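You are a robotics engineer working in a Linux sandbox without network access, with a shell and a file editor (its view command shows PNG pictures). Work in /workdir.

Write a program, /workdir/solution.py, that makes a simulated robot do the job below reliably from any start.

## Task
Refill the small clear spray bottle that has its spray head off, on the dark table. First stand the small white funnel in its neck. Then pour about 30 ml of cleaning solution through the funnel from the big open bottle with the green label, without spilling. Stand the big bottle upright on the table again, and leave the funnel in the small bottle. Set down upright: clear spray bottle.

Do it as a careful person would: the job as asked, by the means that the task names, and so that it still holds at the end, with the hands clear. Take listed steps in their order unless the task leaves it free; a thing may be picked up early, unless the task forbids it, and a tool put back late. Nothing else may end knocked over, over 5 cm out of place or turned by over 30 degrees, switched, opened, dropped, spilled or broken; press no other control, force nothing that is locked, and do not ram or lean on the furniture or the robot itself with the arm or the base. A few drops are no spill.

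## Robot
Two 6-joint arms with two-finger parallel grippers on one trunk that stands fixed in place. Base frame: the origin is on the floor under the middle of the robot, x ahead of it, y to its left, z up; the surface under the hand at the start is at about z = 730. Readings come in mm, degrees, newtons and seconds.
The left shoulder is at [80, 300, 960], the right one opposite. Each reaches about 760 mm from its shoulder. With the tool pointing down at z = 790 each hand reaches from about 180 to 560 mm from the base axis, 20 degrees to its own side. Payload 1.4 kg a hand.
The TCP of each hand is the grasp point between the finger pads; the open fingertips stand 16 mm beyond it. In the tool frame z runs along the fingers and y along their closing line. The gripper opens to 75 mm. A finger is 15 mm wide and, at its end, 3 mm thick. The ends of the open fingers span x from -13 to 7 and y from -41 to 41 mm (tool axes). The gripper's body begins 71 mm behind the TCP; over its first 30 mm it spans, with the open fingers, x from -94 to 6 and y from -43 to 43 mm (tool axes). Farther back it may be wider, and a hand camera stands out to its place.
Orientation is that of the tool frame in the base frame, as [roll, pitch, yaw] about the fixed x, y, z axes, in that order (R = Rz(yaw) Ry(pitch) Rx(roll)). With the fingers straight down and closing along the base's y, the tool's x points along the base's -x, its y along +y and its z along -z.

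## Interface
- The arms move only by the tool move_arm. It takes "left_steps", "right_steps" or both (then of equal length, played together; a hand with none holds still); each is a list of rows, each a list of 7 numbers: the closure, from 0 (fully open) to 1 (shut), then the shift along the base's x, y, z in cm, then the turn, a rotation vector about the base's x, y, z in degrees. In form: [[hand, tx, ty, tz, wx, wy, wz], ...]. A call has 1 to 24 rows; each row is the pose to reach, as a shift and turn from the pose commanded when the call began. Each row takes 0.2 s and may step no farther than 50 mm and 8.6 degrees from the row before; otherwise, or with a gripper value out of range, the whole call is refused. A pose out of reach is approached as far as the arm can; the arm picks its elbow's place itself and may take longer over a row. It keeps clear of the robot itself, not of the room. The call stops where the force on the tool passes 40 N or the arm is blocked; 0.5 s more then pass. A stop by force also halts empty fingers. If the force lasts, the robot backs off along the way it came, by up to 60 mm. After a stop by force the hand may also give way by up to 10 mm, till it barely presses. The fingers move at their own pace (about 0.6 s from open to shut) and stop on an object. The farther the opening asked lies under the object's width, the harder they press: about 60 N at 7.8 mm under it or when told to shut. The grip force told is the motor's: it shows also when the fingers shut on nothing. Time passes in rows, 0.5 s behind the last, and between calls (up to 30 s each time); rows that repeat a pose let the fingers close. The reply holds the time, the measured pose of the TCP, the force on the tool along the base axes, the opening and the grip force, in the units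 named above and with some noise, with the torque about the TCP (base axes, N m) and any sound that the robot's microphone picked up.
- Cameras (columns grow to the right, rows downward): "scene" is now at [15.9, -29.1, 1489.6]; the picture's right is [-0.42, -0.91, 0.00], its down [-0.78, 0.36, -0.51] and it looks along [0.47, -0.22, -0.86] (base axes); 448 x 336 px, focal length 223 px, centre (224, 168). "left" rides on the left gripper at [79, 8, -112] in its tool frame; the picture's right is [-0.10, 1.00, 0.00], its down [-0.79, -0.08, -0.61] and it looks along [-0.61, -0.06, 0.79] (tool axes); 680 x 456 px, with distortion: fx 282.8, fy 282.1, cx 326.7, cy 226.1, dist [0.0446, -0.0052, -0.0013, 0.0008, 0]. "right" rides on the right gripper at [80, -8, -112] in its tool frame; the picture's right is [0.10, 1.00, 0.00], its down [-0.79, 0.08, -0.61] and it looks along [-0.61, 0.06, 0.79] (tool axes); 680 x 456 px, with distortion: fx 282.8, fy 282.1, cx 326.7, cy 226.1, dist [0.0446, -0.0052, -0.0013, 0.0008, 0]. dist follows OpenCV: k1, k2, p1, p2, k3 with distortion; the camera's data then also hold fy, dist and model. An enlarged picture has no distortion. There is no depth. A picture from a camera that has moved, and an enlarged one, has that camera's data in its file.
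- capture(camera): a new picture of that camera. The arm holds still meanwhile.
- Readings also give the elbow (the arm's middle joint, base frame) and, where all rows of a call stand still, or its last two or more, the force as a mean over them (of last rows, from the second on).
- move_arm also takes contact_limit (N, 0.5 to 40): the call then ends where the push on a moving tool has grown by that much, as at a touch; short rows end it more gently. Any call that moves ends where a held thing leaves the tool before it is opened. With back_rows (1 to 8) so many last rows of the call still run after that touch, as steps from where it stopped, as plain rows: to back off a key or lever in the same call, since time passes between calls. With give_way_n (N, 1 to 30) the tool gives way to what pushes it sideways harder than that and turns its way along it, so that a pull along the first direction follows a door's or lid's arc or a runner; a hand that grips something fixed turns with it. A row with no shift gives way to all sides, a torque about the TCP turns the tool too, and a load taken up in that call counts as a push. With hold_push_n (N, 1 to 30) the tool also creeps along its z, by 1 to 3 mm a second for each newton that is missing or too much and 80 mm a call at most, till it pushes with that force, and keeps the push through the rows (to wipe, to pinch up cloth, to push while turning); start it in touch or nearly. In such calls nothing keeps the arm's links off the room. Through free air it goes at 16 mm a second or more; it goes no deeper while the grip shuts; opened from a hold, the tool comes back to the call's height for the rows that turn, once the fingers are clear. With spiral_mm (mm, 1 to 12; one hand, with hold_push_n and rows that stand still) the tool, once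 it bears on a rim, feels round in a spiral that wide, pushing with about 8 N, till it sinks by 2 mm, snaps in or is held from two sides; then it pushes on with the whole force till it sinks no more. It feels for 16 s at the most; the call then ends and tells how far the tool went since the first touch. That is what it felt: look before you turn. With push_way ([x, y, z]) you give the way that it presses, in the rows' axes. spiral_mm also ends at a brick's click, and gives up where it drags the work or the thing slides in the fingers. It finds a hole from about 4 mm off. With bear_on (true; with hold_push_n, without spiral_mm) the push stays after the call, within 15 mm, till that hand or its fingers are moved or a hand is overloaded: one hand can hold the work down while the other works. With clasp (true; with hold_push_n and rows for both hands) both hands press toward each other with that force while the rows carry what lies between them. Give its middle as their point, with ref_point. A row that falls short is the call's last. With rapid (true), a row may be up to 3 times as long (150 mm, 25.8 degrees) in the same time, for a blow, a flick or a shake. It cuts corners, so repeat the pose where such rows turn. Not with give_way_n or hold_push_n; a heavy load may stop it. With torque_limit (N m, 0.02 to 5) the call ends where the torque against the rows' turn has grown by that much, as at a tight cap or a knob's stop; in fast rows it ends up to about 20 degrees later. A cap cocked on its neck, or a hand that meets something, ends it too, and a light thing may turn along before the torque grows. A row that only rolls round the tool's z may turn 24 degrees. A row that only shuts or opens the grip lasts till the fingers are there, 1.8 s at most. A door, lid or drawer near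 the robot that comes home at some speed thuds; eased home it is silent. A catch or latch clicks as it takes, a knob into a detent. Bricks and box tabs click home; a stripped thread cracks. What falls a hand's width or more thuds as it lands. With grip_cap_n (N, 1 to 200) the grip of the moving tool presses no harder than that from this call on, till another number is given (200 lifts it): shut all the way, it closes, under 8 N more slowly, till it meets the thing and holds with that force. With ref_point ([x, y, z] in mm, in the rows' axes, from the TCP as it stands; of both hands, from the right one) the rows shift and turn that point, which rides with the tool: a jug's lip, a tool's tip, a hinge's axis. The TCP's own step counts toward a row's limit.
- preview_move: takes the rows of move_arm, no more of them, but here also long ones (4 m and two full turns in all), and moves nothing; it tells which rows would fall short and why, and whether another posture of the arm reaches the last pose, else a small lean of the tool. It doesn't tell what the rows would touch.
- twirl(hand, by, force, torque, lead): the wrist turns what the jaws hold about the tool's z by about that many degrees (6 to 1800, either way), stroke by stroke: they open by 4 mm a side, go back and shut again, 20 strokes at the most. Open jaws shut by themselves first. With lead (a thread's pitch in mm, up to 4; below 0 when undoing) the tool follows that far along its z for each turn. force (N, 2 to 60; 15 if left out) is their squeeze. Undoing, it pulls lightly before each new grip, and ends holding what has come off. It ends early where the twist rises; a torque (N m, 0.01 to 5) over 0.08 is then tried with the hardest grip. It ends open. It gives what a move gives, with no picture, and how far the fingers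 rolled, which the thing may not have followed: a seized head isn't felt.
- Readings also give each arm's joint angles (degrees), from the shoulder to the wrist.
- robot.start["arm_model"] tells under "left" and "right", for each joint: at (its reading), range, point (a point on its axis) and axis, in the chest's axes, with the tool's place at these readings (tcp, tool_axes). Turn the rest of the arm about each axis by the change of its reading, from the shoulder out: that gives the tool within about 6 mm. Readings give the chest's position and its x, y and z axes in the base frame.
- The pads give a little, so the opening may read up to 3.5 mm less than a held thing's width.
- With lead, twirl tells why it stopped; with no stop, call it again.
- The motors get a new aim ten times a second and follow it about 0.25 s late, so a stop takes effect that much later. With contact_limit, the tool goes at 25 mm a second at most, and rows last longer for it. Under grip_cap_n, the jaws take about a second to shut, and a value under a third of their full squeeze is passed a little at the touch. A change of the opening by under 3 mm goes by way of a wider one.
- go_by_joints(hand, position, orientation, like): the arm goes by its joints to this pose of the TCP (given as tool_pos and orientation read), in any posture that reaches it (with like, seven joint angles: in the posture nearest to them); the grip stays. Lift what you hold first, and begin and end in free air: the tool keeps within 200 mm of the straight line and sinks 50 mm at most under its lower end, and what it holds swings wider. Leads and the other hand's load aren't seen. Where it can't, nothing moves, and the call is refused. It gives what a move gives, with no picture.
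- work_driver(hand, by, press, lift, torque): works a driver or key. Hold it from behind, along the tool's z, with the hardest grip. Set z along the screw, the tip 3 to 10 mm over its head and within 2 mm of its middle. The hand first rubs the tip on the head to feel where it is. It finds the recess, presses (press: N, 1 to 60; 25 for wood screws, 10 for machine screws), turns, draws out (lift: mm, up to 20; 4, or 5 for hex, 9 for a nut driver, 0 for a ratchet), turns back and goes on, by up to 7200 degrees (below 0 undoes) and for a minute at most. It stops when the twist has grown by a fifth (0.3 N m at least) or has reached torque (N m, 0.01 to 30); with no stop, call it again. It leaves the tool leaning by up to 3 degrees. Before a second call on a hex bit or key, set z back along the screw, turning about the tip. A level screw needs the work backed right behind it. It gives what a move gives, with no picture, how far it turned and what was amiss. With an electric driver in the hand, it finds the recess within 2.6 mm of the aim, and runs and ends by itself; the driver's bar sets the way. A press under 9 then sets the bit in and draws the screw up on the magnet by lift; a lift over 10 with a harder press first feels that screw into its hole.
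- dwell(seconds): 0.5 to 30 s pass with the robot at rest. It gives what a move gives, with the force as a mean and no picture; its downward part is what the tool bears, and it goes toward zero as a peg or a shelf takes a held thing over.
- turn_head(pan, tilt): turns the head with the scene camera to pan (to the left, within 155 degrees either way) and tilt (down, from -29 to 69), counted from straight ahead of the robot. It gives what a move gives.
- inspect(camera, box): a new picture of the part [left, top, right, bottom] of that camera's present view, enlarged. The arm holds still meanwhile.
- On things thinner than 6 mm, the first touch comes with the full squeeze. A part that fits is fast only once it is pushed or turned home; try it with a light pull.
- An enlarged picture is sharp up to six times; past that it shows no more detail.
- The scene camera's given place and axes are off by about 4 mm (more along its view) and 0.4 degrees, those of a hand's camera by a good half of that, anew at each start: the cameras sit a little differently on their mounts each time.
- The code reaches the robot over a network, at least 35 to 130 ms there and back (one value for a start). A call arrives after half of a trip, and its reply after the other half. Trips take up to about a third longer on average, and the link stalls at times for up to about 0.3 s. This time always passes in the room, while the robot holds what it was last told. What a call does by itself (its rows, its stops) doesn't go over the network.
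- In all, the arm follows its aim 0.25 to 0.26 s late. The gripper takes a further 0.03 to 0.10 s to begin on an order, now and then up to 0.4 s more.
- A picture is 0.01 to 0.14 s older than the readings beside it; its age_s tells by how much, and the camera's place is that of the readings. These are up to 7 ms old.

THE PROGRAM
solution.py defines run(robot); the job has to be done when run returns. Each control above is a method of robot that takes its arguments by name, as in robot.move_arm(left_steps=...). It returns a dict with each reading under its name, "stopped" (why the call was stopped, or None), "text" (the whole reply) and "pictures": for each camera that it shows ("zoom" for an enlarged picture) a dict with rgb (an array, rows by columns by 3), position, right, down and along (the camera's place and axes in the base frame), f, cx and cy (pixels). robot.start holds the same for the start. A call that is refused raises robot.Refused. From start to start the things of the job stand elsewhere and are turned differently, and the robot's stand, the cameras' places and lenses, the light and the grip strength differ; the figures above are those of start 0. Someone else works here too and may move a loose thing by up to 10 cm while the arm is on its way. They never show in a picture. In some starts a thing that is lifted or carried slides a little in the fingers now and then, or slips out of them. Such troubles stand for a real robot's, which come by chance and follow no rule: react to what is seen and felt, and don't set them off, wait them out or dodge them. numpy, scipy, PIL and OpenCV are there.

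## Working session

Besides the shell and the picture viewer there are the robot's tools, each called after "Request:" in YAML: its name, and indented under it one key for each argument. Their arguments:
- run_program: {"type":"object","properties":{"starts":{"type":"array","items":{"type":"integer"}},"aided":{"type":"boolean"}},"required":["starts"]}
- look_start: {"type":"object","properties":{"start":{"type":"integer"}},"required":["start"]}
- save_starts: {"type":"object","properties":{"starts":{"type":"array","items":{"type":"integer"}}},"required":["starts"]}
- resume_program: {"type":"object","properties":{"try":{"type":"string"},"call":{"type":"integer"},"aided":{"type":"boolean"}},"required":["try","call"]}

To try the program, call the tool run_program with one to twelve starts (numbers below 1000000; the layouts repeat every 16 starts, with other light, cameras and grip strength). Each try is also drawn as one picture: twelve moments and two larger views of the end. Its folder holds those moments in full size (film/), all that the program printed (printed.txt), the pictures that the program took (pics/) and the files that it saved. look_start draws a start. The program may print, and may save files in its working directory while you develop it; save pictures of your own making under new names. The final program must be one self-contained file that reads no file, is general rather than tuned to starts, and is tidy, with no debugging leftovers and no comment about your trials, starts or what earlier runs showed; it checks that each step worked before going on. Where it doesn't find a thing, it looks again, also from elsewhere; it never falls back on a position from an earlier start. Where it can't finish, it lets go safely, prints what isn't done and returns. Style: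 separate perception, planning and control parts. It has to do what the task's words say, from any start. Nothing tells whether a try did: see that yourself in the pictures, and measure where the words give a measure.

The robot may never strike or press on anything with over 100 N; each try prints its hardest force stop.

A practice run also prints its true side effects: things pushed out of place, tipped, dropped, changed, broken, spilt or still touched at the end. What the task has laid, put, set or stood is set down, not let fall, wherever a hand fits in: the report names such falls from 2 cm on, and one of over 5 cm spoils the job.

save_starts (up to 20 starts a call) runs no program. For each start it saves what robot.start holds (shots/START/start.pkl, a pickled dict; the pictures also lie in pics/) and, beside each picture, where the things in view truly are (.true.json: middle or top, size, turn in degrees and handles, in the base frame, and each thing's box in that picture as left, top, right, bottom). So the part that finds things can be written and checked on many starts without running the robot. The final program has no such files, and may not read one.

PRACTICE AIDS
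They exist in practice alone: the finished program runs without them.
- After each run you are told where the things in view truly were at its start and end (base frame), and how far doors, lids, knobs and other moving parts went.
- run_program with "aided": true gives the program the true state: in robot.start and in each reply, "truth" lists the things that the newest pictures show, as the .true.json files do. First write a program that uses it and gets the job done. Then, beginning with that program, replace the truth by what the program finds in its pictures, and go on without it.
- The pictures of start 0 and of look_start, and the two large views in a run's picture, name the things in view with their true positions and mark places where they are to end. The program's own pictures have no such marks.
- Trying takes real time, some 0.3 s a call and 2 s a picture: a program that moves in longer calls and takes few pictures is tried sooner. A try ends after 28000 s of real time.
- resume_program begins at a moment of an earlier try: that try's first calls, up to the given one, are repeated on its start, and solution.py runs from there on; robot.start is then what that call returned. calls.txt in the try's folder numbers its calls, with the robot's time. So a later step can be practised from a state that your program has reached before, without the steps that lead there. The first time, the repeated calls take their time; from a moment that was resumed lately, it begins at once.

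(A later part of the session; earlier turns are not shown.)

```bash
cd /workdir && cat src/g_job.py
```

```text
# ======================================================================================
# The job
# ======================================================================================

WANTED_ML, ENOUGH_ML = 30.0, 26.0
FLOW = 3.0  # ml a second; a thinner stream may run down the bottle's outside
AFTERFLOW = 1.4  # seconds for which the stream goes on after the last look
FUNNEL_FORCE, BIG_FORCE = 12.0, 50.0
BIG_WEIGHT = 2.4
SPOUT_AIMS = (-0.7, -0.7, -2.0, 0.6, -3.0)  # ahead of the neck's middle; a hand that meets the rim yields forward
ATTEMPTS = 14


def millilitres(level):
    """What the spray bottle holds at a level."""
    return max(0.72 * (level - 3.0), 0.0)


class Job:
    def __init__(self, robot):
        self.robot, self.rig = robot, Rig(robot)
        self.hands = self.rig.hands
        self.scene = self.room = None
        self.shunned = ()
        self.doubt = 38.0  # how far the head and a hand may disagree on a place
        self.poured = 0.0

    # ---- Looking round and getting about ----

    def raise_hands(self):
        for hand in self.hands.values():
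            if hand.pose.p[2] < TABLE_Z + 220:
                hand.go(hand.pose.shifted(50 * UP), 150, learn=False)
            hand.follow(joint_line(hand.joints, park_posture(hand.arm))[1:], learn=False)

    def survey(self):
        """Finds the things of the job with the head's camera, turning the head if some are missing."""
        held = {hand.load.shape for hand in self.hands.values() if hand.load}
        shapes = (SMALL, BIG) if FUNNEL in held else (FUNNEL, SMALL, READY, BIG)
        for pan, tilt in ((0, 69), (-30, 60), (30, 60), (0, 50)):
            overview = self.rig.turn_head(pan, tilt)
            table = table_outline(overview) if self.scene is None else self.scene.table
            corners = np.array([[x, y, z] for x in (150, 850) for y in (-450, 450) for z in (TABLE_Z, TABLE_Z + 160)])
            self.scene = read_scene(self.rig.head.panorama(corners, overview), table, shapes)
            if self.room is None:
                self.room = room_border(table, np.vstack([self.body(hand) for hand in self.hands.values()]))
            found = {shape for shape, _ in self.scene.things} | held
            if BIG in found and (READY in found or {FUNNEL, SMALL} <= found):
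                return
        raise Impasse("the funnel or a bottle can't be seen")

    def holder(self):
        return next((hand for hand in self.hands.values() if hand.load), None)

    def body(self, hand):
        return hand.arm.body(hand.joints, hand_balls(hand.opening))

    def space(self, hand):
        space = Space(hand.arm, self.scene, self.room, self.body(self.rig.other(hand)), hand_balls(hand.opening), shunned=self.shunned)
        if hand.load is None:
            return space
        return replace(space, scene=self.scene.without(hand.load.shape), held=thing_balls(hand.load.shape, hand.load.held))

    def plan(self, planner):
        return planner({side: self.space(hand) for side, hand in self.hands.items()},
                       {side: hand.camera.mount.p for side, hand in self.hands.items()})

    def travel(self, hand, posture):
        level_axis = hand.load.held.axis if hand.load and hand.load.shape is BIG else None
        path = route(self.space(hand), hand.joints, posture, level_axis)
        if path is None:
            raise Trouble(f"the {hand.side} arm has no clear way")
        hand.follow(path[1:], 150 if level_axis is None else 100, learn=False)

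    def parked(self, hand):
        return np.abs(hand.joints - park_posture(hand.arm)).max() < 4

    def calibrate(self, hand):
        for pitch in (33, 20):
            if not hand.camera.calibrated:
                self.travel(hand, park_posture(hand.arm, pitch))
                hand.camera.calibrate()

    def sight(self, hand, shape, guess, reach):
        """Looks at a thing with a hand's camera. One that has been moved calls for a new plan."""
        place = hand.camera.sight(shape, guess, reach)
        if np.linalg.norm(place.foot[:2] - self.scene.place_of(shape).foot[:2]) > self.doubt:
            self.doubt += 8
            raise Trouble(f"the {shape.name} seems to have been moved")
        return place

    # ---- Taking and letting go ----

    def approach(self, hand, shape, pick, steps, within):
        """Brings the open fingers round a thing, going on to the next step only when in line with it."""
        self.calibrate(hand)
        self.travel(hand, pick.posture)
        place, stage = self.sight(hand, shape, self.scene.place_of(shape), 40), 0
        for count in range(len(steps) + 6):
            hand.go(pick.how.pose(place, *steps[stage]), 70, learn=count > 0)
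            place = self.sight(hand, shape, place, 10)
            miss = np.abs(hand.pose.into(pick.how.pose(place, *steps[stage]).p))
            if stage + 1 == len(steps) and np.all(miss < np.array(within) * max(1 + 0.3 * (count - len(steps)), 1)):
                return place
            if stage + 1 < len(steps) and miss[1] < (9 if stage == 0 else 3.5) and miss.max() < 20:
                stage += 1
        raise Trouble(f"the fingers can't be brought round the {shape.name}")

    def grasp(self, hand, shape, place, force, above):
        hand.set_opening(2 * shape.radius + 5, 2, force)
        hand.set_opening(2 * shape.radius - 14, 6)
        hand.load = Load(shape, place.into(hand.pose), place, above)
        hand.check_load(strict=shape is FUNNEL)

    def release(self, hand):
        width, hand.load = 2 * hand.load.shape.radius, None
        hand.set_opening(min(width + 16, FULL_OPENING), 5)

    def draw_back(self, hand):
        space = self.space(hand)
        if hand.pose.p[2] < TABLE_Z + 190 and space.gap(hand.joints[None])[0] < 40:
            hand.go(way_out(space, hand.pose) or hand.pose, 50, learn=False)

    def put_back(self, hand):
        load = hand.load
        while load.way_back:
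            hand.go(load.way_back[-1], 60, learn=False)
            load.way_back = load.way_back[:-1]
        if np.linalg.norm(hand.load_place().foot - load.origin.foot) > 45:
            self.travel(hand, load.above)
        self.set_down(hand)

    def set_down(self, hand):
        """Sets the held thing down on its origin and lets go."""
        load = hand.load
        for gap in (40, 10, -1):
            if gap < 0 or hand.check_load(strict=False).foot[2] > load.origin.foot[2] + gap:
                hand.go(hand.pose_for(Place(load.origin.foot + gap * UP, load.origin.axis)), 60 if gap > 0 else 20)
        load.weight = 0.0
        hand.go(hand.pose.shifted(-2 * UP), 20, learn=False)
        self.release(hand)

    def clear_hands(self):
        """Stands the big bottle back if it is held, and takes both hands out of the head's view."""
        for hand in sorted(self.hands.values(), key=lambda hand: (hand.load is None, hand.pose.p[2])):
            if hand.load and not hand.holds():
                print(f"The {hand.load.shape.name} has slipped out of the fingers.")
                hand.load = None
            if hand.load and hand.load.shape is BIG:
                self.put_back(hand)
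            if hand.load is None and hand.opening < FULL_OPENING - 3:
                hand.set_opening(FULL_OPENING)
            if not self.parked(hand):
                self.draw_back(hand)
                self.travel(hand, park_posture(hand.arm))

    # ---- The funnel ----

    def seat_funnel(self):
        hand = self.holder()
        if hand is None:
            plan = self.plan(plan_seating)
            if plan is None:
                return self.shift_funnel()
            hand = self.take_funnel(*plan[:2])
        seatings = plan_funnel_seating(self.space(hand), hand.camera.mount.p, hand.load.held)
        if not seatings:
            self.put_back(hand)
            raise Trouble("this grip can't bring the funnel to the spray bottle")
        self.insert_funnel(hand, self.face_neck(hand, seatings))
        self.scene = self.scene.without(FUNNEL, SMALL).including(READY, self.scene.place_of(SMALL))
        self.release(hand)

    def shift_funnel(self):
        plan = self.plan(plan_funnel_shift)
        if plan is None:
            raise Impasse("no hand can bring the funnel to the spray bottle")
        hand, move = self.take_funnel(*plan[:2]), plan[2]
        hand.load.origin, hand.load.above = moved(hand.load.origin, *move.how), move.posture
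        self.scene = self.scene.including(FUNNEL, moved(self.scene.place_of(FUNNEL), *move.how))
        self.put_back(hand)

    def take_funnel(self, side, pick):
        hand = self.hands[side]
        funnel = self.approach(hand, FUNNEL, pick, FUNNEL_APPROACH[1:], (2.5, 1.0, 2.5))
        self.grasp(hand, FUNNEL, funnel, FUNNEL_FORCE, pick.posture)
        hand.go(hand.pose.shifted(20 * UP), 40, learn=False)
        hand.go(pick.how.pose(funnel, 50, 35), 90, learn=False)
        return hand

    def funnel_and_bottle(self, hand, small, reach):
        """The place of the held funnel and a sighting of the spray bottle below it, from one picture."""
        view = hand.camera.zoom(np.vstack([FUNNEL.surface(hand.load_place()), SMALL.surface(small)]), 0.8 * reach + 3)
        funnel = hand.check_load(view, strict=reach > 20)
        FUNNEL.hide(view, funnel)
        return funnel, locate(view, SMALL, small, reach)

    def face_neck(self, hand, seatings):
        """Goes above the spray bottle with a heading in which no glare lies behind it. Returns its place."""
        def look(seating):
            self.travel(hand, seating.posture)
            return self.funnel_and_bottle(hand, self.scene.place_of(SMALL), 40)[1]

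        tried = []
        for seating in seatings:
            if len(tried) < 3 and all(angle_between(heading(seating.how), heading(other.how)) > 40 for other, _ in tried):
                tried.append((seating, look(seating)))
                if tried[-1][1].good and tried[-1][1].match > 0.84:
                    break
        seating, sighting = max(tried, key=lambda pair: pair[1].match)
        sighting = sighting if seating is tried[-1][0] else look(seating)
        if not sighting.good:
            raise Trouble("the spray bottle isn't where it was")
        return sighting.place

    def insert_funnel(self, hand, small):
        """Lowers the held funnel's spout into the neck, aiming a little differently after each miss."""
        hand.go(hand.pose_for(Place(small.at(SMALL.height + 20), small.axis)), 30)
        ahead = unit(np.cross(hand.pose.R[:, 1], UP))
        for offset in SPOUT_AIMS:
            if self.thread_spout(hand, small, offset * ahead):
                return
            hand.go(hand.pose.shifted((SMALL.height + 14 - upright_frame(small).into(hand.load_place().foot)[2]) * small.axis), 20, learn=False)
        raise Trouble("the funnel won't go into the neck")

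    def thread_spout(self, hand, small, offset):
        """Creeps down with a look after each step. Gives up where the hand stalls or the bottle leans."""
        heights, axes = [], []
        for _ in range(30):
            funnel, sighting = self.funnel_and_bottle(hand, small, 8)
            if not sighting.good:
                return False
            small, mouth = sighting.place, upright_frame(sighting.place, SMALL.height)
            tip = mouth.into(funnel.foot)
            heights, axes = heights + [hand.pose.p[2]], axes + [small.axis]
            stalled = len(heights) > 2 and heights[-3] - heights[-1] < 1.0 and tip[2] < 7
            inside, to_seat = tip[2] < -3 and np.linalg.norm(tip[:2]) < 3.5, tip[2] + SMALL.height - SEAT
            if inside and to_seat < (12 if stalled else 4.5):
                return True
            if stalled or (not inside and (tip[2] < -3 or angle_between(small.axis, axes[0]) > 1.6)):
                return False
            miss = mouth.out([0, 0, tip[2]]) + (0 if inside else offset) - funnel.foot
            hand.creep(0.5 * miss - (min(7, to_seat - 1) if inside else np.clip(0.3 * tip[2], 2, 5)) * small.axis)
        return False

    # ---- The pour ----

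    def fill(self):
        plan = self.plan(plan_filling)
        if plan is None:
            raise Impasse("no hand can pour from the solution bottle")
        side, pick, pour, lookout = plan
        hand = self.hands[side]
        watcher = self.rig.other(hand)
        self.calibrate(hand)
        self.travel(watcher, lookout.posture)
        watched = watcher.camera.sight(READY, self.scene.place_of(READY), 40)
        self.take_big(hand, pick)
        rim = self.bring_to_funnel(hand, pour)
        self.pour(hand, pour.how, rim, self.gauge(watcher, watched))
        self.put_back(hand)

    def take_big(self, hand, pick):
        big = self.approach(hand, BIG, pick, BIG_APPROACH, (4.0, 1.5, 3.0))
        self.grasp(hand, BIG, big, BIG_FORCE, pick.last_posture)
        hand.load.weight = BIG_WEIGHT
        for step, speed in zip(BIG_LIFT, (30, 70, 90)):
            hand.go(pick.how.pose(big, *step), speed)
        hand.check_load(strict=False)

    def bring_to_funnel(self, hand, pour):
        """Brings the bottle's lip over the funnel. Returns the funnel's rim as this hand finds it."""
        self.travel(hand, pour.posture)
        load, ready, reach = hand.load, self.scene.place_of(READY), 40
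        for _ in range(3):
            big = hand.check_load()
            view = hand.camera.zoom(READY.surface(ready), 0.8 * reach + 3)
            BIG.hide(view, big, 2.0)
            sighting = locate(view, READY, ready, reach)
            if not sighting.good:
                raise Trouble("the spray bottle isn't where it was")
            ready, reach = sighting.place, 10
            bottle, funnel = fit_apart(view, ready)
            rim = Pose(funnel.place.at(READY.height), upright_frame(bottle.place).R)
            peek = pour.how.peek(load.held, rim)
            if np.linalg.norm(peek.p - hand.pose.p) < 6:
                break
            hand.go(peek, 50)
        rim = rim.shifted(hand.drift(pour.how.pose(load.held, rim, 80), rim.R[:, 2]))
        for pose in pour.how.entry(load.held, rim):
            load.way_back += (hand.pose,)
            hand.go(pose, 60)
        hand.check_load(strict=False)
        return rim

    def gauge(self, watcher, watched):
        """A function that measures the spray bottle's content, which has to stand where it was watched."""
        ready = watcher.camera.sight(READY, watched, 10)
        if np.linalg.norm(ready.at(64) - watched.at(64)) > 6:
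            raise Trouble("the spray bottle has been moved")
        points = np.vstack([READY.surface(ready), ready.at(165)])
        first = watcher.camera.zoom(points, 8)
        gauge = Gauge(first, fit_apart(first, ready)[0].place)
        return lambda: millilitres(gauge.level(watcher.camera.zoom(points, 8)))

    def pour(self, hand, pour, rim, content):
        """Tips the bottle little by little, and back when the level and its rise tell that it is enough."""
        tilt = 70.0
        for steepest in (85, 89, 93):
            marks = [(self.rig.time, self.poured)]
            while tilt < steepest:
                (then, before), (now, amount) = marks[max(len(marks) - 3, 0)], marks[-1]
                rate = (amount - before) / max(now - then, 0.5)
                if amount + AFTERFLOW * rate >= WANTED_ML:
                    break
                tilt += np.clip(0.3 + 0.2 * (FLOW - rate), 0, 0.7) if amount > marks[0][1] else 1.0
                hand.go(pour.pose(hand.load.held, rim, tilt), 30, learn=tilt < 76)
                self.poured = max(self.poured, content())
                marks.append((self.rig.time, self.poured))
            hand.go(pour.pose(hand.load.held, rim, tilt - 9), 150, learn=False)
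            self.rig.wait(3.0)
            self.poured = content() or self.poured
            if self.poured >= ENOUGH_ML:
                return
            tilt -= 3.0
        raise Impasse("too little runs out of the solution bottle")

    # ---- The whole ----

    def undone(self):
        """What is still to be done, as far as is known."""
        seated = self.scene is not None and self.scene.place_of(READY) is not None
        standing_up = self.scene is not None and self.scene.place_of(BIG) is not None and self.holder() is None
        checks = ((seated, "the funnel isn't seen in the spray bottle"),
                  (self.poured >= ENOUGH_ML, f"only {self.poured:.0f} ml have been poured"),
                  (standing_up, "the solution bottle isn't seen standing free on the table"))
        return [text for done, text in checks if not done]

    def next_step(self):
        """Looks round and does the next thing. Returns whether all is done."""
        if self.room is None:
            self.raise_hands()
        else:
            self.clear_hands()
        self.survey()
        if self.scene.place_of(READY) is None:
            self.seat_funnel()
        elif self.poured < ENOUGH_ML:
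            self.fill()
        else:
            return True
        return False

    def let_go(self):
        hand = self.holder()
        if hand and hand.holds():
            self.put_back(hand)
        if self.room is not None:
            self.clear_hands()
        return True

    def persist(self, action, attempts):
        """Repeats an action till it tells that it is through. Returns whether it got there."""
        while attempts > 0:
            try:
                if action():
                    return True
                attempts -= 1
            except (Trouble, self.robot.Refused) as trouble:
                print(f"Trouble: {trouble}.")
                attempts -= getattr(trouble, "attempts", 1)
                self.shunned += tuple(hand.pose for hand in self.hands.values())
        return False


def run(robot):
    job = Job(robot)
    if job.persist(job.next_step, ATTEMPTS):
        print(f"Done: the funnel stands in the spray bottle, which holds about {job.poured:.0f} ml.")
    else:
        job.persist(job.let_go, 3)
        print(f"Not done: {'; '.join(job.undone()) or 'the end could not be checked'}.")
```

```bash
cd /workdir && cat src/a_head.py src/b_fit.py
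```

```text
"""Stand the funnel in the open spray bottle and pour 30 ml of solution through it.

Units are millimetres and degrees; places are in the robot's base frame.
The file has four parts: perception, planning, control and the job itself.
"""
from dataclasses import dataclass, replace

import cv2
import numpy as np
from scipy import ndimage
from scipy.spatial import cKDTree
from scipy.spatial.transform import Rotation

TABLE_Z = 730.0
UP = np.array([0.0, 0.0, 1.0])


def unit(v):
    v = np.asarray(v, float)
    return v / np.maximum(np.linalg.norm(v, axis=-1, keepdims=True), 1e-9)


def turn(vector):
    """Rotation matrix of a rotation vector."""
    return Rotation.from_rotvec(np.asarray(vector, float), degrees=True).as_matrix()


def turn_vector(matrix):
    return Rotation.from_matrix(matrix).as_rotvec(degrees=True)


def turn_between(a, b):
    """Rotation vector of the shortest turn that takes direction a to direction b."""
    return unit(np.cross(a, b)) * angle_between(a, b)


def angle_between(a, b):
    return float(np.degrees(np.arctan2(np.linalg.norm(np.cross(a, b)), np.dot(a, b))))


def heading(yaw):
    return np.array([np.cos(np.radians(yaw)), np.sin(np.radians(yaw)), 0.0])


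def yaw_of(v):
    return float(np.degrees(np.arctan2(v[1], v[0])))


def across(axis):
    """Two unit vectors square to an axis and to each other."""
    first = unit(np.cross(axis, np.eye(3)[np.argmin(np.abs(axis))]))
    return first, np.cross(axis, first)


@dataclass
class Pose:
    """A rigid frame: its origin and its axes (columns)."""
    p: np.ndarray
    R: np.ndarray

    def out(self, local):
        return np.asarray(local, float) @ self.R.T + self.p

    def into(self, point):
        return (np.asarray(point, float) - self.p) @ self.R

    def shifted(self, shift):
        return Pose(self.p + shift, self.R)

    def turned(self, vector, about):
        R = turn(vector)
        return Pose(about + R @ (self.p - about), R @ self.R)

    def near(self, other, distance, angle):
        return np.linalg.norm(self.p - other.p) < distance and np.linalg.norm(turn_vector(self.R @ other.R.T)) < angle

    def toward(self, other, part):
        return Pose(self.p + part * (other.p - self.p), turn(part * turn_vector(other.R @ self.R.T)) @ self.R)


@dataclass
class Place:
    """Where a round thing is: the middle of its foot and the way of its axis."""
    foot: np.ndarray
    axis: np.ndarray

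    def at(self, height):
        return self.foot + height * self.axis

    @property
    def upright(self):
        return self.axis[2] > 0.9

    def out_of(self, frame):
        return Place(frame.out(self.foot), frame.R @ self.axis)

    def into(self, frame):
        return Place(frame.into(self.foot), self.axis @ frame.R)


def standing(xy):
    return Place(np.array([xy[0], xy[1], TABLE_Z]), UP)


def tool_axes(yaw, pitch):
    """Axes of a tool that heads along yaw and points down by pitch, its fingers level."""
    return turn([0, 0, yaw]) @ turn([0, pitch - 90, 0]) @ np.diag([-1.0, 1.0, -1.0])


# ======================================================================================
# Perception
# ======================================================================================

class View:
    """An enlarged (and so undistorted) picture with its camera."""

    def __init__(self, picture):
        self.rgb = np.asarray(picture["rgb"], np.float32)
        self.size = self.rgb.shape[1::-1]
        axes = np.array([picture["right"], picture["down"], picture["along"]], float).T
        self.frame = Pose(np.array(picture["position"], float), Rotation.from_matrix(axes).as_matrix())
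        self.f = float(picture["f"])
        self.centre = np.array([picture["cx"], picture["cy"]], float) - 0.5
        self.hidden = np.zeros(self.rgb.shape[:2], np.uint8)
        self._tones = {}

    def project(self, points):
        local = self.frame.into(points)
        return self.centre + self.f * local[..., :2] / np.maximum(local[..., 2:], 1.0)

    def ray(self, pixels):
        flat = (np.asarray(pixels, float) - self.centre) / self.f
        return unit(np.concatenate([flat, np.ones_like(flat[..., :1])], -1) @ self.frame.R.T)

    def on_level(self, pixels, z):
        ray = self.ray(pixels)
        return self.frame.p + ray * ((z - self.frame.p[2]) / np.minimum(ray[..., 2:], -1e-3))

    def scale(self, point):
        """Pixels to the millimetre at a point."""
        return self.f / max(self.frame.into(point)[2], 1.0)

    def hide(self, points, margin=0.0):
        """Marks the hull of some points as covered by something else."""
        local = self.frame.into(points)
        points = points[local[:, 2] > 15]
        if len(points) > 2:
            hull = cv2.convexHull(np.clip(self.project(points), -2e4, 2e4).astype(np.int32))
            cv2.fillConvexPoly(self.hidden, hull, 1)
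            width = int(2 * margin * self.scale(points.mean(0)))
            if width > 0:
                cv2.polylines(self.hidden, [hull], True, 1, width)

    def hide_balls(self, centres, radii):
        for centre, radius in zip(centres, radii):
            way = centre - self.frame.p
            if self.frame.into(centre)[2] > radius + 15:
                self.hide(circle(centre, unit(way), radius, 16))

    def sees(self, pixels, border=2):
        inside = np.all((pixels >= border) & (pixels <= np.array(self.size) - 1 - border), -1)
        return inside & (sample(self.hidden, pixels, cv2.INTER_NEAREST) == 0)

    def tones(self, blur):
        """Log brightness and the green-to-red tint, in which the table is lowest."""
        if blur not in self._tones:
            logs = np.log(cv2.GaussianBlur(self.rgb, (0, 0), blur) + 12)
            self._tones[blur] = np.dstack([logs @ np.float32([0.25, 0.65, 0.1]), logs[..., 1] - logs[..., 0]])
        return self._tones[blur]


def joined(tiles, overview):
    """One view from rows of views that lie edge to edge, each brought to the overview's exposure."""
    def exposed(tile):
        low, high = np.round(overview.project(tile.frame.p + tile.ray([(0, 0), tile.size]) * 1000)).astype(int).clip(0)
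        return tile.rgb * np.median(overview.rgb[low[1]:high[1], low[0]:high[0]] + 1, (0, 1)) / np.median(tile.rgb + 1, (0, 1))

    view = tiles[0][0]
    view.rgb = np.vstack([np.hstack([exposed(tile) for tile in row]) for row in tiles]).astype(np.float32)
    view.size, view.hidden = view.rgb.shape[1::-1], np.zeros(view.rgb.shape[:2], np.uint8)
    return view


def sample(image, pixels, method=cv2.INTER_LINEAR):
    """Values of an image at an array of pixel places."""
    flat = np.asarray(pixels, np.float32).reshape(-1, 2)
    padded = np.pad(flat, ((0, 1024 - len(flat) % 1024), (0, 0))).reshape(-1, 1024, 2)
    values = cv2.remap(image, padded, None, method, borderMode=cv2.BORDER_REPLICATE)
    return values.reshape(-1, *image.shape[2:])[:len(flat)].reshape(np.shape(pixels)[:-1] + image.shape[2:])


def circle(centre, axis, radius, count):
    first, second = across(axis)
    angles = np.linspace(0, 2 * np.pi, count, endpoint=False)[:, None]
    return centre + radius * (np.cos(angles) * first + np.sin(angles) * second)


def bottle_profile(radius, heel, shoulder, neck_radius, neck_foot):
    """(radius, height) along a bottle's body: round heel, straight wall, round shoulder."""
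    angles = np.radians(np.linspace(0, 90, 9))
    foot = np.c_[radius - heel + heel * np.sin(angles), heel - heel * np.cos(angles)][::2]
    top = np.c_[neck_radius + (radius - neck_radius) * np.cos(angles), shoulder + (neck_foot - shoulder) * np.sin(angles)]
    return np.vstack([foot, top])


class Shape:
    """A round thing as convex parts from its foot up; seen from above, a part hides those below it.

    A part is a profile of (radius, height) and the rings that show on it.
    A ring with a radius below zero is lighter outside than inside.
    """

    def __init__(self, name, *parts):
        self.name = name
        self.parts = [(np.array(profile, float), rings) for profile, rings in parts]
        self.profile = np.vstack([profile for profile, _ in self.parts])
        self.radius, self.height = self.profile.max(0)

    def surface(self, place, profile=None, count=12):
        profile = self.profile if profile is None else np.asarray(profile, float)
        spokes = circle(0, place.axis, 1, count)
        return (place.foot + profile[:, None, :1] * spokes + profile[:, None, 1:] * place.axis).reshape(-1, 3)

    def loop(self, view, place, profile):
        """The closed border of a convex piece in a view, as points and as pixels."""
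        points = self.surface(place, profile, 72)
        pixels = view.project(points)
        hull = cv2.convexHull(pixels.astype(np.float32), returnPoints=False)[:, 0]
        return points[np.r_[hull, hull[0]]], pixels[np.r_[hull, hull[0]]]

    def outline(self, view, place, count=160):
        """Points of the edges that the thing shows in a view, with their outward normals there."""
        borders = [self.loop(view, place, profile) for profile, _ in self.parts]
        loops = [(index, None, *border) for index, border in enumerate(borders)]
        loops += [(index, ring, *self.loop(view, place, [ring])) for index, (_, rings) in enumerate(self.parts) for ring in rings]
        step = sum(np.linalg.norm(np.diff(loop[3], axis=0), axis=1).sum() for loop in loops) / count
        margin = 0.5 * view.scale(place.foot)
        all_points, all_normals = [], []
        for index, ring, points, pixels in loops:
            sides = np.diff(pixels, axis=0)
            run = np.r_[0, np.cumsum(np.linalg.norm(sides, axis=1))]
            marks = np.arange(0, run[-1], max(step, 1e-3))
            side = np.searchsorted(run, marks, "right") - 1
            part = ((marks - run[side]) / np.maximum(run[side + 1] - run[side], 1e-9))[:, None]
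            spots = points[side] * (1 - part) + points[side + 1] * part
            normals = unit(sides[side][:, ::-1] * [1, -1]) * (np.sign(ring[0]) if ring else 1)
            keep = np.abs(depth_inside(borders[index][1], view.project(spots))) > (margin if ring else -1)
            for _, border in borders[index + 1:]:
                keep &= depth_inside(border, view.project(spots)) < -margin
            all_points.append(spots[keep])
            all_normals.append(normals[keep])
        return np.vstack(all_points), np.vstack(all_normals)

    def hide(self, view, place, margin=1.0):
        for profile, _ in self.parts:
            view.hide(self.surface(place, profile, 24), margin)


def depth_inside(border, points):
    """How far flat points lie inside a closed convex border (below zero outside)."""
    normals = unit(np.diff(border, axis=0)[:, ::-1] * [1, -1])
    return np.min(np.sum(border[:-1] * normals, 1) - points @ normals.T, axis=-1)


SEAT = 68.0  # height of the funnel's tip in the spray bottle
SMALL_BODY = (bottle_profile(19.15, 5, 68, 8.7, 80), [(18.2, 1.2), (-14.9, 1.0)])
CONE = np.array([(5.8, 24), (25.7, 53.2), (26.15, 60)])

FUNNEL = Shape("funnel", ([(5.2, 0), (5.8, 24)], []), (CONE, [(26.3, 60)]))
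SMALL = Shape("spray bottle", SMALL_BODY, ([(9.9, 80.7), (9.1, 91.5), (8.7, 94)], []))
READY = Shape("spray bottle with the funnel", SMALL_BODY, (CONE + [0, SEAT], [(26.3, 60 + SEAT)]))
READY_BOTTLE, READY_FUNNEL = Shape("bottle's body", READY.parts[0]), Shape("funnel's cone", READY.parts[1])
FILLED_BOTTLE = Shape("filled bottle's body", (SMALL_BODY[0], []))  # liquid hides the rings of the foot
BIG = Shape("solution bottle", (bottle_profile(32, 5.7, 118.2, 10.5, 139.5), []), ([(11.9, 140.5), (11, 153), (10.35, 155.5)], []))
CAPPED = Shape("capped bottle", (bottle_profile(16, 3, 69, 8.5, 78), [(15, 1.5)]), ([(10.5, 80), (10.5, 93), (5.5, 113)], []))


class Fingertips:
    """The outer edges of both fingers as the hand's own camera sees them, to be fitted like a shape."""

    name, height = "fingertips", 0.0
    EDGE = [(1.7, 16.0), (2.7, 14.6), (3.5, 11.8), (5.0, 3.2), (7.4, -10.0)]

    def __init__(self, tool, opening):
        edge = np.array(self.EDGE)
        marks = np.interp(np.arange(30), [0, 4, 8, 18, 29], np.arange(5))
        y, z = (np.interp(marks, np.arange(5), column) for column in edge.T)
        self.points = np.vstack([tool.out(np.c_[np.full(30, 5.0), side * (opening / 2 + y), z]) for side in (-1, 1)])
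        self.place = Place(self.points.mean(0), UP)

    def outline(self, view, place, count=None):
        points = self.points + place.foot - self.place.foot
        edges = view.project(points).reshape(2, -1, 2)
        normals = unit(np.gradient(edges, axis=1)[..., ::-1] * [1, -1])
        inward = np.sign(np.sum(normals[:, -1] * (edges[::-1, -1] - edges[:, -1]), 1))
        return points, (normals * inward[:, None, None]).reshape(-1, 2)


def edge_strength(tones, slope, blur):
    """How much a change of tones, per pixel outward, looks like a thing's border: 0 to 1.

    The things are lighter than the table and darker than the walls.
    """
    bright, tint = -slope[..., 0] * blur, -slope[..., 1] * blur
    step = np.maximum(bright, -bright * np.clip(2 * tones[..., 0] - 8.9, 0.5, 1.2)) + 1.5 * np.clip(tint, -0.005, 0.03)
    step = np.maximum(step, 0)
    return step ** 2 / (step ** 2 + 0.045 ** 2), step


EDGE_WAYS = np.array([heading(yaw)[:2] for yaw in range(0, 360, 20)], np.float32)
UNSEEN = 0.3


def edge_maps(view, shrink, spread):
    """For each way that a border may face, how much each pixel of a shrunk view looks like one."""
    tones = cv2.resize(view.tones(0.8 / shrink), None, fx=shrink, fy=shrink, interpolation=cv2.INTER_AREA)
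    slopes = np.stack(np.gradient(tones, axis=(1, 0)), -1)
    free = cv2.resize(view.hidden, tones.shape[1::-1], interpolation=cv2.INTER_NEAREST) == 0
    maps = [cv2.dilate(edge_strength(tones, slopes @ way, 1.0)[0], np.ones((spread, spread))) for way in EDGE_WAYS]
    return np.where(free, maps, np.float32(UNSEEN))


def search(view, shape, guess, reach, distances=(1.0,)):
    """Slides a thing's outline over a view, up to reach from a guess. Returns the best place."""
    middle = guess.at(shape.height / 2)
    shrink = min(1.0, 1.1 / view.scale(middle))
    span = int(reach * view.scale(middle) * shrink) + 1
    maps = np.pad(edge_maps(view, shrink, 2), ((0, 0), (2 * span,) * 2, (2 * span,) * 2), constant_values=UNSEEN)
    best = (-1.0, guess)
    for distance in distances:
        place = Place(guess.foot + (distance - 1) * (middle - view.frame.p), guess.axis)
        points, normals = shape.outline(view, place, 110)
        pixels = np.round((view.project(points) + 0.5) * shrink).astype(int) + span
        total = np.zeros((2 * span + 1, 2 * span + 1), np.float32)
        for (u, v), way in zip(pixels, np.argmax(normals @ EDGE_WAYS.T, 1)):
            window = maps[way, max(v, 0):v + 2 * span + 1, max(u, 0):u + 2 * span + 1]
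            total += window if window.shape == total.shape and min(u, v) >= 0 else UNSEEN
        v, u = np.unravel_index(np.argmax(total), total.shape)
        if total[v, u] / len(points) > best[0]:
            shift = np.array([u - span, v - span, 0]) / shrink / view.scale(place.at(shape.height / 2))
            best = (total[v, u] / len(points), Place(place.foot + view.frame.R @ shift, guess.axis))
    return best[1]


@dataclass
class Sighting:
    """A fitted place, the share of the outline in sight and the share of that found as edges."""
    place: Place
    seen: float
    match: float

    @property
    def good(self):
        return self.seen > 0.25 and self.match > 0.5


def locate(view, shape, guess, reach):
    """Finds a thing that lies within reach of a guess and leans a few degrees from it at most."""
    count = int(reach / np.linalg.norm(guess.at(shape.height / 2) - view.frame.p) / 0.035)
    start = search(view, shape, guess, reach, 1 + 0.03 * np.arange(-count, count + 1))
    sightings = [fit(view, shape, start, guess, max(reach / 2, 5), 4, loose) for loose in (2.0, 5.0)]
    return judged(view, shape, max(sightings, key=lambda sighting: sighting.match))


def fit_apart(view, ready):
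    """Sightings of the spray bottle and of the funnel, which may lean in its neck, from their common place."""
    hidden, view.hidden = view.hidden, view.hidden.copy()
    funnel = fit(view, READY_FUNNEL, ready, ready, 3, 5, loose=3.0)
    READY_FUNNEL.hide(view, funnel.place)
    bottle = fit(view, READY_BOTTLE, ready, ready, 3, 2, loose=1.5)
    if bottle.match < 0.75:
        bottle = fit(view, FILLED_BOTTLE, ready, ready, 3, 2, loose=1.5)
    view.hidden = hidden
    return bottle, funnel


def judged(view, shape, sighting):
    """A sighting whose match allows for a funnel that leans in the neck."""
    if shape is not READY:
        return sighting
    return replace(sighting, match=max(sighting.match, np.mean([part.match for part in fit_apart(view, sighting.place)])))


def fit(view, shape, start, prior, shift_sd, tilt_sd, loose=2.5):
    """Moves a thing's outline from start onto the edges of a view, held weakly to a prior place."""
    place = start
    stiffness = 1 / np.r_[np.broadcast_to(shift_sd, 3), np.radians([tilt_sd] * 3)] ** 2
    scale = view.scale(start.at(shape.height / 2))
    seen = match = 0.0
    for width in np.r_[np.geomspace(max(loose * scale, 1.5), 1.0, 9), 0.8, 0.8]:
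        points, normals = shape.outline(view, place)
        pixels = view.project(points)
        keep = view.sees(pixels)
        seen = keep.mean()
        if keep.sum() < 15:
            return Sighting(place, seen, 0.0)
        points, normals, pixels = points[keep], normals[keep], pixels[keep]
        offsets, strength = edges_along(view, pixels, normals, width)
        likely = strength * np.exp(-0.5 * (offsets / width) ** 2)
        chosen = np.argmax(likely, 1)[:, None]
        miss = np.take_along_axis(offsets, chosen, 1)[:, 0]
        weight = np.take_along_axis(likely, chosen, 1)[:, 0]
        match = float(np.mean(np.max(np.minimum(2 * strength, 1) * (np.abs(offsets) < max(1.0, 0.35 * scale)), 1)))
        local = view.frame.into(points)
        pull = np.c_[normals, -np.sum(normals * local[:, :2], 1) / local[:, 2]] * (view.f / local[:, 2:])
        pull = pull @ view.frame.R.T
        middle = place.at(shape.height / 2)
        jacobian = np.c_[pull, np.cross(points - middle, pull)]
        weight = weight / (1.5 * width) ** 2
        back = np.r_[prior.at(shape.height / 2) - middle, np.cross(place.axis, prior.axis)]
        step = np.linalg.solve((jacobian.T * weight) @ jacobian + np.diag(stiffness),
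                               jacobian.T @ (weight * miss) + stiffness * back)
        axis = turn(np.degrees(step[3:])) @ place.axis
        place = Place(middle + step[:3] - axis * shape.height / 2, axis)
    return Sighting(place, float(seen), match)


def edges_along(view, pixels, normals, width):
    """Edges on lines through pixels along normals: their offsets and strengths (0 between edges)."""
    blur = 0.8 if width < 3 else 1.6
    steps = np.arange(-np.ceil(2.5 * width) - 2, np.ceil(2.5 * width) + 3)
    sideways = normals[:, ::-1] * [1, -1]
    lines = pixels[:, None] + steps[:, None] * normals[:, None]
    tones = sum(sample(view.tones(blur), lines + side * sideways[:, None]) for side in (-1.5, 0, 1.5)) / 3
    strength, step = edge_strength(tones, np.gradient(tones, axis=1), blur + 0.4)
    step = step * np.exp(tones[..., 0])
    before, here, after = step[:, :-2], step[:, 1:-1], step[:, 2:]
    peak = (here >= before) & (here > after) & view.sees(lines[:, 1:-1], 0)
    offsets = steps[1:-1] + np.clip(0.5 * (before - after) / np.minimum(before - 2 * here + after, -1e-9), -0.5, 0.5)
    return offsets, strength[:, 1:-1] * peak
```

```bash
cd /workdir && cat src/c_survey.py; cat dev/build.sh dev/tail.py dev/t12.py dev/t18.py dev/ed.py
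```

```text
def closed_hull(points):
    hull = cv2.approxPolyDP(cv2.convexHull(np.asarray(points, np.float32)), 6.0, True)
    hull = cv2.convexHull(hull)[:, 0].astype(float)
    return np.vstack([hull, hull[:1]])


def table_outline(overview):
    """The closed border (x, y) of the dark table top as far as it shows."""
    bright = overview.tones(1.0)[..., 0]
    free = overview.hidden == 0
    dark_level, light_level = np.percentile(bright[free], [12, 92])
    dark = ndimage.binary_opening((bright < 0.62 * dark_level + 0.38 * light_level) & free, iterations=3)
    labels, _ = ndimage.label(dark)
    rows, columns = np.nonzero(labels == 1 + np.argmax(np.bincount(labels[dark], minlength=2)[1:]))
    return closed_hull(overview.on_level(np.c_[columns, rows], TABLE_Z)[:, :2])


def scan_table(view, maps, shape, places, count):
    """The best few places for a thing within 20 mm of some places on the table."""
    steps = np.arange(-20, 20, 2.5)
    shifts = np.stack(np.meshgrid(steps, steps, [0.0]), -1).reshape(-1, 3)
    found = []
    for place in places:
        points, normals = shape.outline(view, place, 80)
        pixels = np.round(view.project(points + shifts[:, None])).astype(int)
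        u, v = np.clip(pixels, 0, np.array(view.size) - 1).transpose(2, 0, 1)
        scores = maps[np.argmax(normals @ EDGE_WAYS.T, 1), v, u].mean(1)
        found.append((scores.max(), Place(place.foot + shifts[np.argmax(scores)], place.axis)))
    best = []
    for _, place in sorted(found, key=lambda pair: -pair[0]):
        if len(best) < count and all(np.linalg.norm(place.foot - other.foot) > 15 for other in best):
            best.append(place)
    return best


def lying(xy, yaw):
    """The place of a funnel that lies on its side, its middle over xy and its mouth toward yaw."""
    axis = turn([0, 0, yaw]) @ turn([0, 69.5, 0]) @ UP
    return Place(np.array([xy[0], xy[1], TABLE_Z + 15.5]) - 30 * axis, axis)


def lying_funnel(view, maps, spots):
    """The best sighting of a funnel on its side near some spots."""
    places = scan_table(view, maps, FUNNEL, [lying(spot, yaw) for spot in spots for yaw in range(0, 360, 20)], 6)
    sightings = [fit(view, FUNNEL, place, place, [5, 5, 2], 8, 3.0) for place in places]
    return max((sighting for sighting in sightings if sighting.seen > 0.45), key=lambda sighting: sighting.match, default=None)


def with_one_funnel(view, trials):
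    """Drops the trials that go against the better guess: the funnel stands in the spray bottle, or it doesn't."""
    cones = [fit_apart(view, sighting.place)[1] for shape, sighting in trials if shape is READY and sighting.match > 0.45]
    on_table = max((sighting.match for shape, sighting in trials if shape is FUNNEL), default=0)
    seated = any(cone.good and cone.match > max(on_table, 0.6) for cone in cones)
    return [trial for trial in trials if trial[0] not in ((FUNNEL, SMALL) if seated else (READY,))]


def things_on_table(view, spots, shapes):
    """(shape, place) of what is near some spots. The best matches are taken first and hide what is behind them."""
    maps = edge_maps(view, 1.0, 3)
    rows, columns = np.nonzero(maps.max(0)[::4, ::4] > 0.75)
    edges = view.on_level(4 * np.c_[columns, rows], TABLE_Z + 40)[:, :2]
    spots = [spot for spot in spots if np.sum(np.linalg.norm(edges - spot, axis=1) < 55) > 3]
    trials = with_one_funnel(view, [
        (shape, fit(view, shape, place, place, [5, 5, 2], 1.0, 2.0)) for shape in shapes
        for place in scan_table(view, maps, shape, map(standing, spots), 6 if shape is CAPPED else 3)])
    if max((sighting.match for shape, sighting in trials if shape is FUNNEL), default=1) < 0.8:
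        on_side = lying_funnel(view, maps, spots)
        trials += [(FUNNEL, on_side)] if on_side else []
    things, robot_hides = [], view.hidden
    for shape, first in sorted(trials, key=lambda trial: -trial[1].match * min(trial[1].seen + 0.3, 1)):
        foot, view.hidden = first.place.foot, robot_hides.copy()
        taken = any(np.linalg.norm(place.foot - foot) < 22 or other is shape is not CAPPED for other, place in things)
        if taken or first.match < 0.45:
            continue
        for other, place in things:
            if np.linalg.norm(place.foot - view.frame.p) < np.linalg.norm(foot - view.frame.p):
                other.hide(view, place, 2.0)
        sighting = judged(view, shape, fit(view, shape, first.place, first.place, [5, 5, 2], 1.0, 1.0))
        if sighting.seen > 0.45 and sighting.match > 0.6:
            things.append((shape, sighting.place))
    for shape, place in things:
        shape.hide(view, place, 2.0)
    return [(shape, standing(place.foot) if place.upright else lying(place.at(30), yaw_of(place.axis))) for shape, place in things]


def litter(view, table):
    """Spots (x, y) where something light or coloured lies on the table."""
    tones = view.tones(1.5)[::3, ::3]
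    plain = ndimage.median_filter(tones[::4, ::4], (13, 13, 1))
    odd = tones - cv2.resize(plain, tones.shape[1::-1])
    rows, columns = np.nonzero(((odd[..., 0] > 0.7) | (np.abs(odd[..., 1]) > 0.3)) & (view.hidden[::3, ::3] == 0))
    spots = view.on_level(3 * np.c_[columns, rows], TABLE_Z + 12)[:, :2]
    cells, counts = np.unique(np.round(spots[depth_inside(table, spots) > 12] / 14), axis=0, return_counts=True)
    return 14 * cells[counts > 3]


@dataclass
class Scene:
    """The table's border, what is on it as (shape, place), and spots of low litter."""
    table: np.ndarray
    things: list
    litter: np.ndarray

    def place_of(self, shape):
        return next((place for other, place in self.things if other is shape), None)

    def without(self, *shapes):
        return Scene(self.table, [thing for thing in self.things if thing[0] not in shapes], self.litter)

    def including(self, shape, place):
        return Scene(self.table, self.without(shape).things + [(shape, place)], self.litter)


def read_scene(view, table, shapes):
    """What a large view shows on the table."""
    spots = np.stack(np.meshgrid(np.arange(130, 950, 40.0), np.arange(-900, 901, 40.0)), -1).reshape(-1, 2)
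    in_view = view.sees(view.project(np.c_[spots, np.full(len(spots), TABLE_Z + 40)]))
    things = things_on_table(view, spots[in_view & (depth_inside(table, spots) > -60)], (*shapes, CAPPED))
    return Scene(table, things, litter(view, table))


class Gauge:
    """Reads the level in the spray bottle: the far edge of what has turned yellow since a first view."""

    HEIGHTS = np.arange(-6, 72, 0.25)
    RADIUS = 16.3
    FAINTEST = 0.028  # least change of the green-to-blue tint that counts as liquid

    def __init__(self, view, place):
        away = unit(np.cross(np.cross(place.axis, place.foot - view.frame.p), place.axis))
        spokes = turn(np.arange(-39, 40, 3)[:, None] * place.axis) @ away
        self.points = place.foot + self.RADIUS * spokes + self.HEIGHTS[:, None, None] * place.axis
        self.first = self.yellow(view)

    def yellow(self, view):
        logs = np.log(sample(cv2.GaussianBlur(view.rgb, (0, 0), 1), view.project(self.points)) + 8)
        return logs[..., 1] - logs[..., 2]

    def level(self, view):
        """The level in mm, or 0 where no new liquid shows."""
        change = np.median(self.yellow(view) - self.first, axis=1)
        gain = np.cumsum(change - self.FAINTEST)
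        if gain.max() < 8 * self.FAINTEST:
            return 0.0
        top = np.argmax(gain)
        half = max(0.5 * np.median(change[max(top - 60, 0):top + 1]), self.FAINTEST)
        return float(self.HEIGHTS[np.argmax(np.cumsum(change - half))])
#!/bin/bash
# build.sh [extra files...] : dev build.  build.sh final : the clean program
cd /workdir
if [ "$1" = final ]; then cat src/[a-y]_*.py > solution.py; else cat src/[a-y]_*.py "$@" dev/tail.py > solution.py; fi
python3 -m py_compile solution.py && wc -l solution.py


# ---- dev instrumentation ----
import pickle as _pk, time as _time, traceback as _tb, json as _json
np.set_printoptions(suppress=True,precision=1,linewidth=200)
_FITS=[]; _CALLS=[]; _TRUTH={}; _NOW=[0.0]; _VIEWS=[]
def _pack(view):
    if not hasattr(view,'_id'):
        view._id=len(_VIEWS)
        _VIEWS.append(dict(jpg=cv2.imencode('.jpg',view.rgb[:,:,::-1].astype('u1'),[cv2.IMWRITE_JPEG_QUALITY,96,cv2.IMWRITE_JPEG_SAMPLING_FACTOR,cv2.IMWRITE_JPEG_SAMPLING_FACTOR_444])[1],p=view.frame.p,R=view.frame.R,f=view.f,centre=view.centre,call=len(_CALLS),t=_NOW[0],cam=_CALLS[-1][1].get('camera') if _CALLS else None))
    _VIEWS[view._id]['hidden']=cv2.imencode('.png',view.hidden)[1]
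    return view._id
_fit=fit
def fit(view,shape,start,prior,*a,**k):
    r=_fit(view,shape,start,prior,*a,**k)
    _FITS.append(dict(view=_pack(view),hidden=cv2.imencode('.png',view.hidden)[1],shape=shape.name,tips=getattr(shape,'points',None),start=(start.foot,start.axis),prior=(prior.foot,prior.axis),a=a,k=k,foot=r.place.foot,axis=r.place.axis,seen=r.seen,match=r.match,truth=dict(_TRUTH)))
    return r
_masked=Rig.masked
def _z(self,*a,**k):
    v=_masked(self,*a,**k); _pack(v); return v
Rig.masked=_z
class _Proxy:
    def __init__(s,r): s._r=r; s.start=r.start; s.Refused=r.Refused; s._see(r.start)
    def _see(s,r):
        _NOW[0]=r.get('t',_NOW[0])
        for t in r.get('truth',[]): _TRUTH[t['name']]=t
    def __getattr__(s,n):
        def call(**k):
            r=getattr(s._r,n)(**k); s._see(r)
            _CALLS.append((n,k,{a:b for a,b in r.items() if a!='pictures'}))
            extra=[l for l in r['text'].split('\n') if not l.startswith(('left_','right_','chest','head','t:','taken')) and 'joints allow' not in l and 'times; it has' not in l]
            if extra or r['stopped']: print('   [%d %s]'%(len(_CALLS),n),r['stopped'],extra)
            return r
        return call
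_LOG=[]; _print=print
def print(*a): _LOG.append(' '.join(map(str,a))); _print(*a)
def dbg(*a): _LOG.append(' '.join(map(str,['%5.1f #%d f%d v%d'%(_NOW[0],len(_CALLS),len(_FITS),len(_VIEWS))]+[round(float(x),2) if isinstance(x,(float,np.floating)) else x for x in a])))
def truth(n):
    t=_TRUTH.get({'F':'small white funnel','S':'white-topped spray bottle','B':'solution bottle'}[n]); return t and {k:v for k,v in t.items() if k not in('name','size')}
def _tr(n):
    t=truth(n); return '' if not t else '%s%s t%d'%(n,[int(x) for x in t['centre']],t['tilt'])
def _wrap(cls,name,after):
    f=getattr(cls,name)
    def g(self,*a,**k):
        r=f(self,*a,**k); after(self,r,*a,**k); return r
    setattr(cls,name,g)
def _pl(p): return '%s %s'%(p.foot,np.degrees(p.axis[:2]))
def _sm(): return 's%.2f m%.2f'%(_FITS[-1]['seen'],max(f['match'] for f in _FITS[-2:]))+(' (rigid %.2f cone %.2f body %.2f)'%tuple(f['match'] for f in _FITS[-3:]) if "bottle's body" in _FITS[-1]['shape'] else '')
_K={'funnel':'F','solution bottle':'B'}
_wrap(Job,'survey',lambda s,r: dbg('survey',[(a.name,b.foot[:2].round().tolist()) for a,b in s.scene.things]))
_wrap(Camera,'sight',lambda s,r,shape,*a: dbg('sight',s.name,shape.name,_pl(r),_sm(),_tr(_K.get(shape.name,'S'))))
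_wrap(Hand,"check_load",lambda s,r,*a,**k: dbg('held',s.load.held.at(57 if s.load.shape is FUNNEL else 78),np.degrees(s.load.held.axis),_sm(),'open',s.opening,s.grip_force,'| at',r.at(s.load.shape.height/2),'t%.1f'%angle_between(r.axis,UP),_tr(_K[s.load.shape.name])))
_wrap(Job,'funnel_and_bottle',lambda s,r,*a: dbg('tip',upright_frame(r[1].place,94).into(r[0].foot),'a%.1f'%(upright_frame(r[1].place,94).into(r[0].foot)@unit(np.cross(a[0].pose.R[:,1],UP))),'small',_pl(r[1].place),_sm(),_tr('S')))
_wrap(Hand,'go',lambda s,r,pose,*a,**k: np.linalg.norm(s.pose.p-pose.p)>7 and dbg('   go err',s.pose.p-pose.p,turn_vector(s.pose.R@pose.R.T)))
_wrap(Gauge,'level',lambda s,r,v: dbg('level',r,_tr('B')))
_wrap(Job,'bring_to_funnel',lambda s,r,h,p: dbg('rim',r.p,np.degrees(r.R[:2,2]),_tr('F'),'centre-rim',h.load_place().at(78)-r.p))
_wrap(HandCamera,'calibrate',lambda s,r: dbg('calibrate',s.calibrated,s.mount.p,_sm()))
_wrap(Job,'travel',lambda s,r,h,q: dbg('travel',h.side,h.pose.p,'lag',h.joints-q))
def _how(c):
    if not isinstance(c,Choice): return c
    return '%.0f %s'%(c.score,str(c.how if not isinstance(c.how,tuple) else c.how[2:] or c.how).replace('np.int64',''))
_wrap(Job,'plan',lambda s,r,f: dbg('plan',r and [_how(c) for c in r]))
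class _Replay:
    """Serves the first calls from an earlier try's log (for resume_program)."""
    def __init__(s,r,run,n):
        import glob
        d='/workdir/runs/'+run; L=_pk.load(open(d+'/log.pkl','rb'))
        def pic(f): p=_json.load(open(f[:-4]+'.json')); p['rgb']=cv2.imread(f)[:,:,::-1]; return p
        s._r=r; s.Refused=r.Refused; s.start=dict(L['start'],pictures={c:pic(d+'/pics/000_%s.png'%c) for c in('left','right','scene')})
        s._calls=L['calls'][:n]; s._pics=sorted(glob.glob(d+'/pics/*_zoom.png')); s._pic=pic; s._aims={}
    def __getattr__(s,n):
        if not s._calls: return getattr(s._r,n)
        def call(**k):
            name,kk,r=s._calls.pop(0); assert name==n,(name,n,len(s._calls)); r=dict(r,pictures={})
            if n=='inspect': r['pictures']['zoom']=s._pic(s._pics.pop(0))
            for side,h in _RIG[0].hands.items():
                a=s._aims.setdefault(side,h.aim)
                if side+'_steps' in kk:
                    row=kk[side+'_steps'][-1]; s._aims[side]=Pose(a.p+10*np.array(row[1:4]),turn(row[4:])@a.R)
                if not s._calls:
                    assert n=='inspect'
                    print('replayed; aim off by',np.linalg.norm(h.aim.p-s._aims[side].p).round(2)); h.aim=s._aims[side]
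            return r
        return call
_RIG=[]; _wrap(Rig,'__init__',lambda s,r,*a: _RIG.append(s))
_run=run
def run(robot):
    t0=_time.time()
    if 'REPLAY' in globals(): robot=_Replay(robot,*REPLAY)
    try: _run(_Proxy(robot))
    except SystemError: pass
    except Exception: print(_tb.format_exc())
    _pk.dump(dict(fits=_FITS,views=_VIEWS,calls=_CALLS,truth=_TRUTH,start={a:b for a,b in robot.start.items() if a!='pictures'}),open('log.pkl','wb'))
    open('log.txt','w').write('\n'.join(_LOG)+'\n')
    print('real %.0f cpu %.0f'%(_time.time()-t0,_time.process_time()))
exec(open('/workdir/dev/vis.py').read())
SC=pickle.load(open('/workdir/dev/scenes.pkl','rb')); EYE={'left':np.array([79,8,-112.]),'right':np.array([80,-8,-112.])}
def setup(n):
    d=SC[n]; sc=Scene(d['table'],[(SH[a],Place(b,UP)) for a,b in d['things']],d['litter'])
    arms={s:Arm(d['start'],s) for s in EYE}; park={s:park_posture(arms[s]) for s in EYE}
    body={s:arms[s].body(park[s],hand_balls(75)) for s in EYE}; room=room_border(sc.table,np.vstack(list(body.values())))
    return sc,{s:Space(arms[s],sc,room,body[OTHER[s]],hand_balls(75)) for s in EYE},park
def g(c):
    h=c.how
    if not hasattr(h,'yaw'): return '%.0f(y%.0f)'%(c.score,h)
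    return '%.0f(y%.0f %s)'%(c.score,h.yaw,'k%d'%h.skew if hasattr(h,'skew') else 'p%d h%d'%(h.pitch,h.height))
def report(sc,sp):
    t0=time.time(); p=plan_seating(sp,EYE)
    if p: o='%s %s %s'%(p[0],g(p[1]),g(p[2]))
    else:
        p=plan_funnel_shift(sp,EYE); o='SHIFT %s %s %.0f %s'%(p[0],g(p[1]),p[2].score,p[2].how) if p else 'NONE'
    t1=time.time(); sc2=sc.without(FUNNEL,SMALL).including(READY,sc.place_of(SMALL))
    p=plan_filling({s:replace(sp[s],scene=sc2) for s in EYE},EYE)
    if p:
        e=p[3].how[2]-sc2.place_of(READY).at(40); o+=' | %s %s %s L%.0f az%.0f el%.0f d%.0f'%(p[0],g(p[1]),g(p[2]),p[3].score,yaw_of(e),90-angle_between(e,UP),np.linalg.norm(e))
    else: o+=' | NONE'
    return o+' %.0fs %.0fs'%(t1-t0,time.time()-t1)
if __name__=='__main__':
  for n in [int(a) for a in sys.argv[1:]] or sorted(SC):
    sc,sp,park=setup(n); print(n,report(sc,sp),flush=True)
# lying funnel planner test
__name__='x'; exec(open('/workdir/dev/t12.py').read())
rng=np.random.default_rng(int(os.environ.get('S',0)))
for n in [int(a) for a in sys.argv[1:]] or sorted(SC):
    sc,sp,park=setup(n); f=sc.place_of(FUNNEL)
    for k in range(int(os.environ.get('K',2))):
        while True:
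            xy=f.foot[:2]+rng.uniform(30,100)*heading(rng.uniform(0,360))[:2]
            if is_free(sc.without(FUNNEL),xy,40) and depth_inside(sc.table,xy)>30 and xy[0]>190: break
        yaw=rng.uniform(-180,180); s2=sc.including(FUNNEL,lying(xy,yaw)); sp2={s:replace(sp[s],scene=s2) for s in sp}
        t0=time.time(); p=plan_seating(sp2,EYE)
        if p: o='%s %s %s'%(p[0],g(p[1]),g(p[2]))
        else:
            p=plan_funnel_shift(sp2,EYE); o='SHIFT %s %s %.0f %s'%(p[0],g(p[1]),p[2].score,p[2].how) if p else 'NONE'
        print(n,xy.round(),'yaw %.0f'%yaw,o,'%.0fs'%(time.time()-t0),flush=True)
def sub(f,a,b,n=1):
    f=f if '/' in f else __import__('glob').glob('/workdir/src/%s_*.py'%f)[0]
    s=open(f).read(); assert a in s,(f,a); open(f,'w').write(s.replace(a,b) if n==0 else s.replace(a,b,n))
def cut(f,a,b,new):
    f=f if '/' in f else __import__('glob').glob('/workdir/src/%s_*.py'%f)[0]
    s=open(f).read(); i=s.index(a); j=s.index(b,i) if b else len(s); open(f,'w').write(s[:i]+new+s[j:])
```

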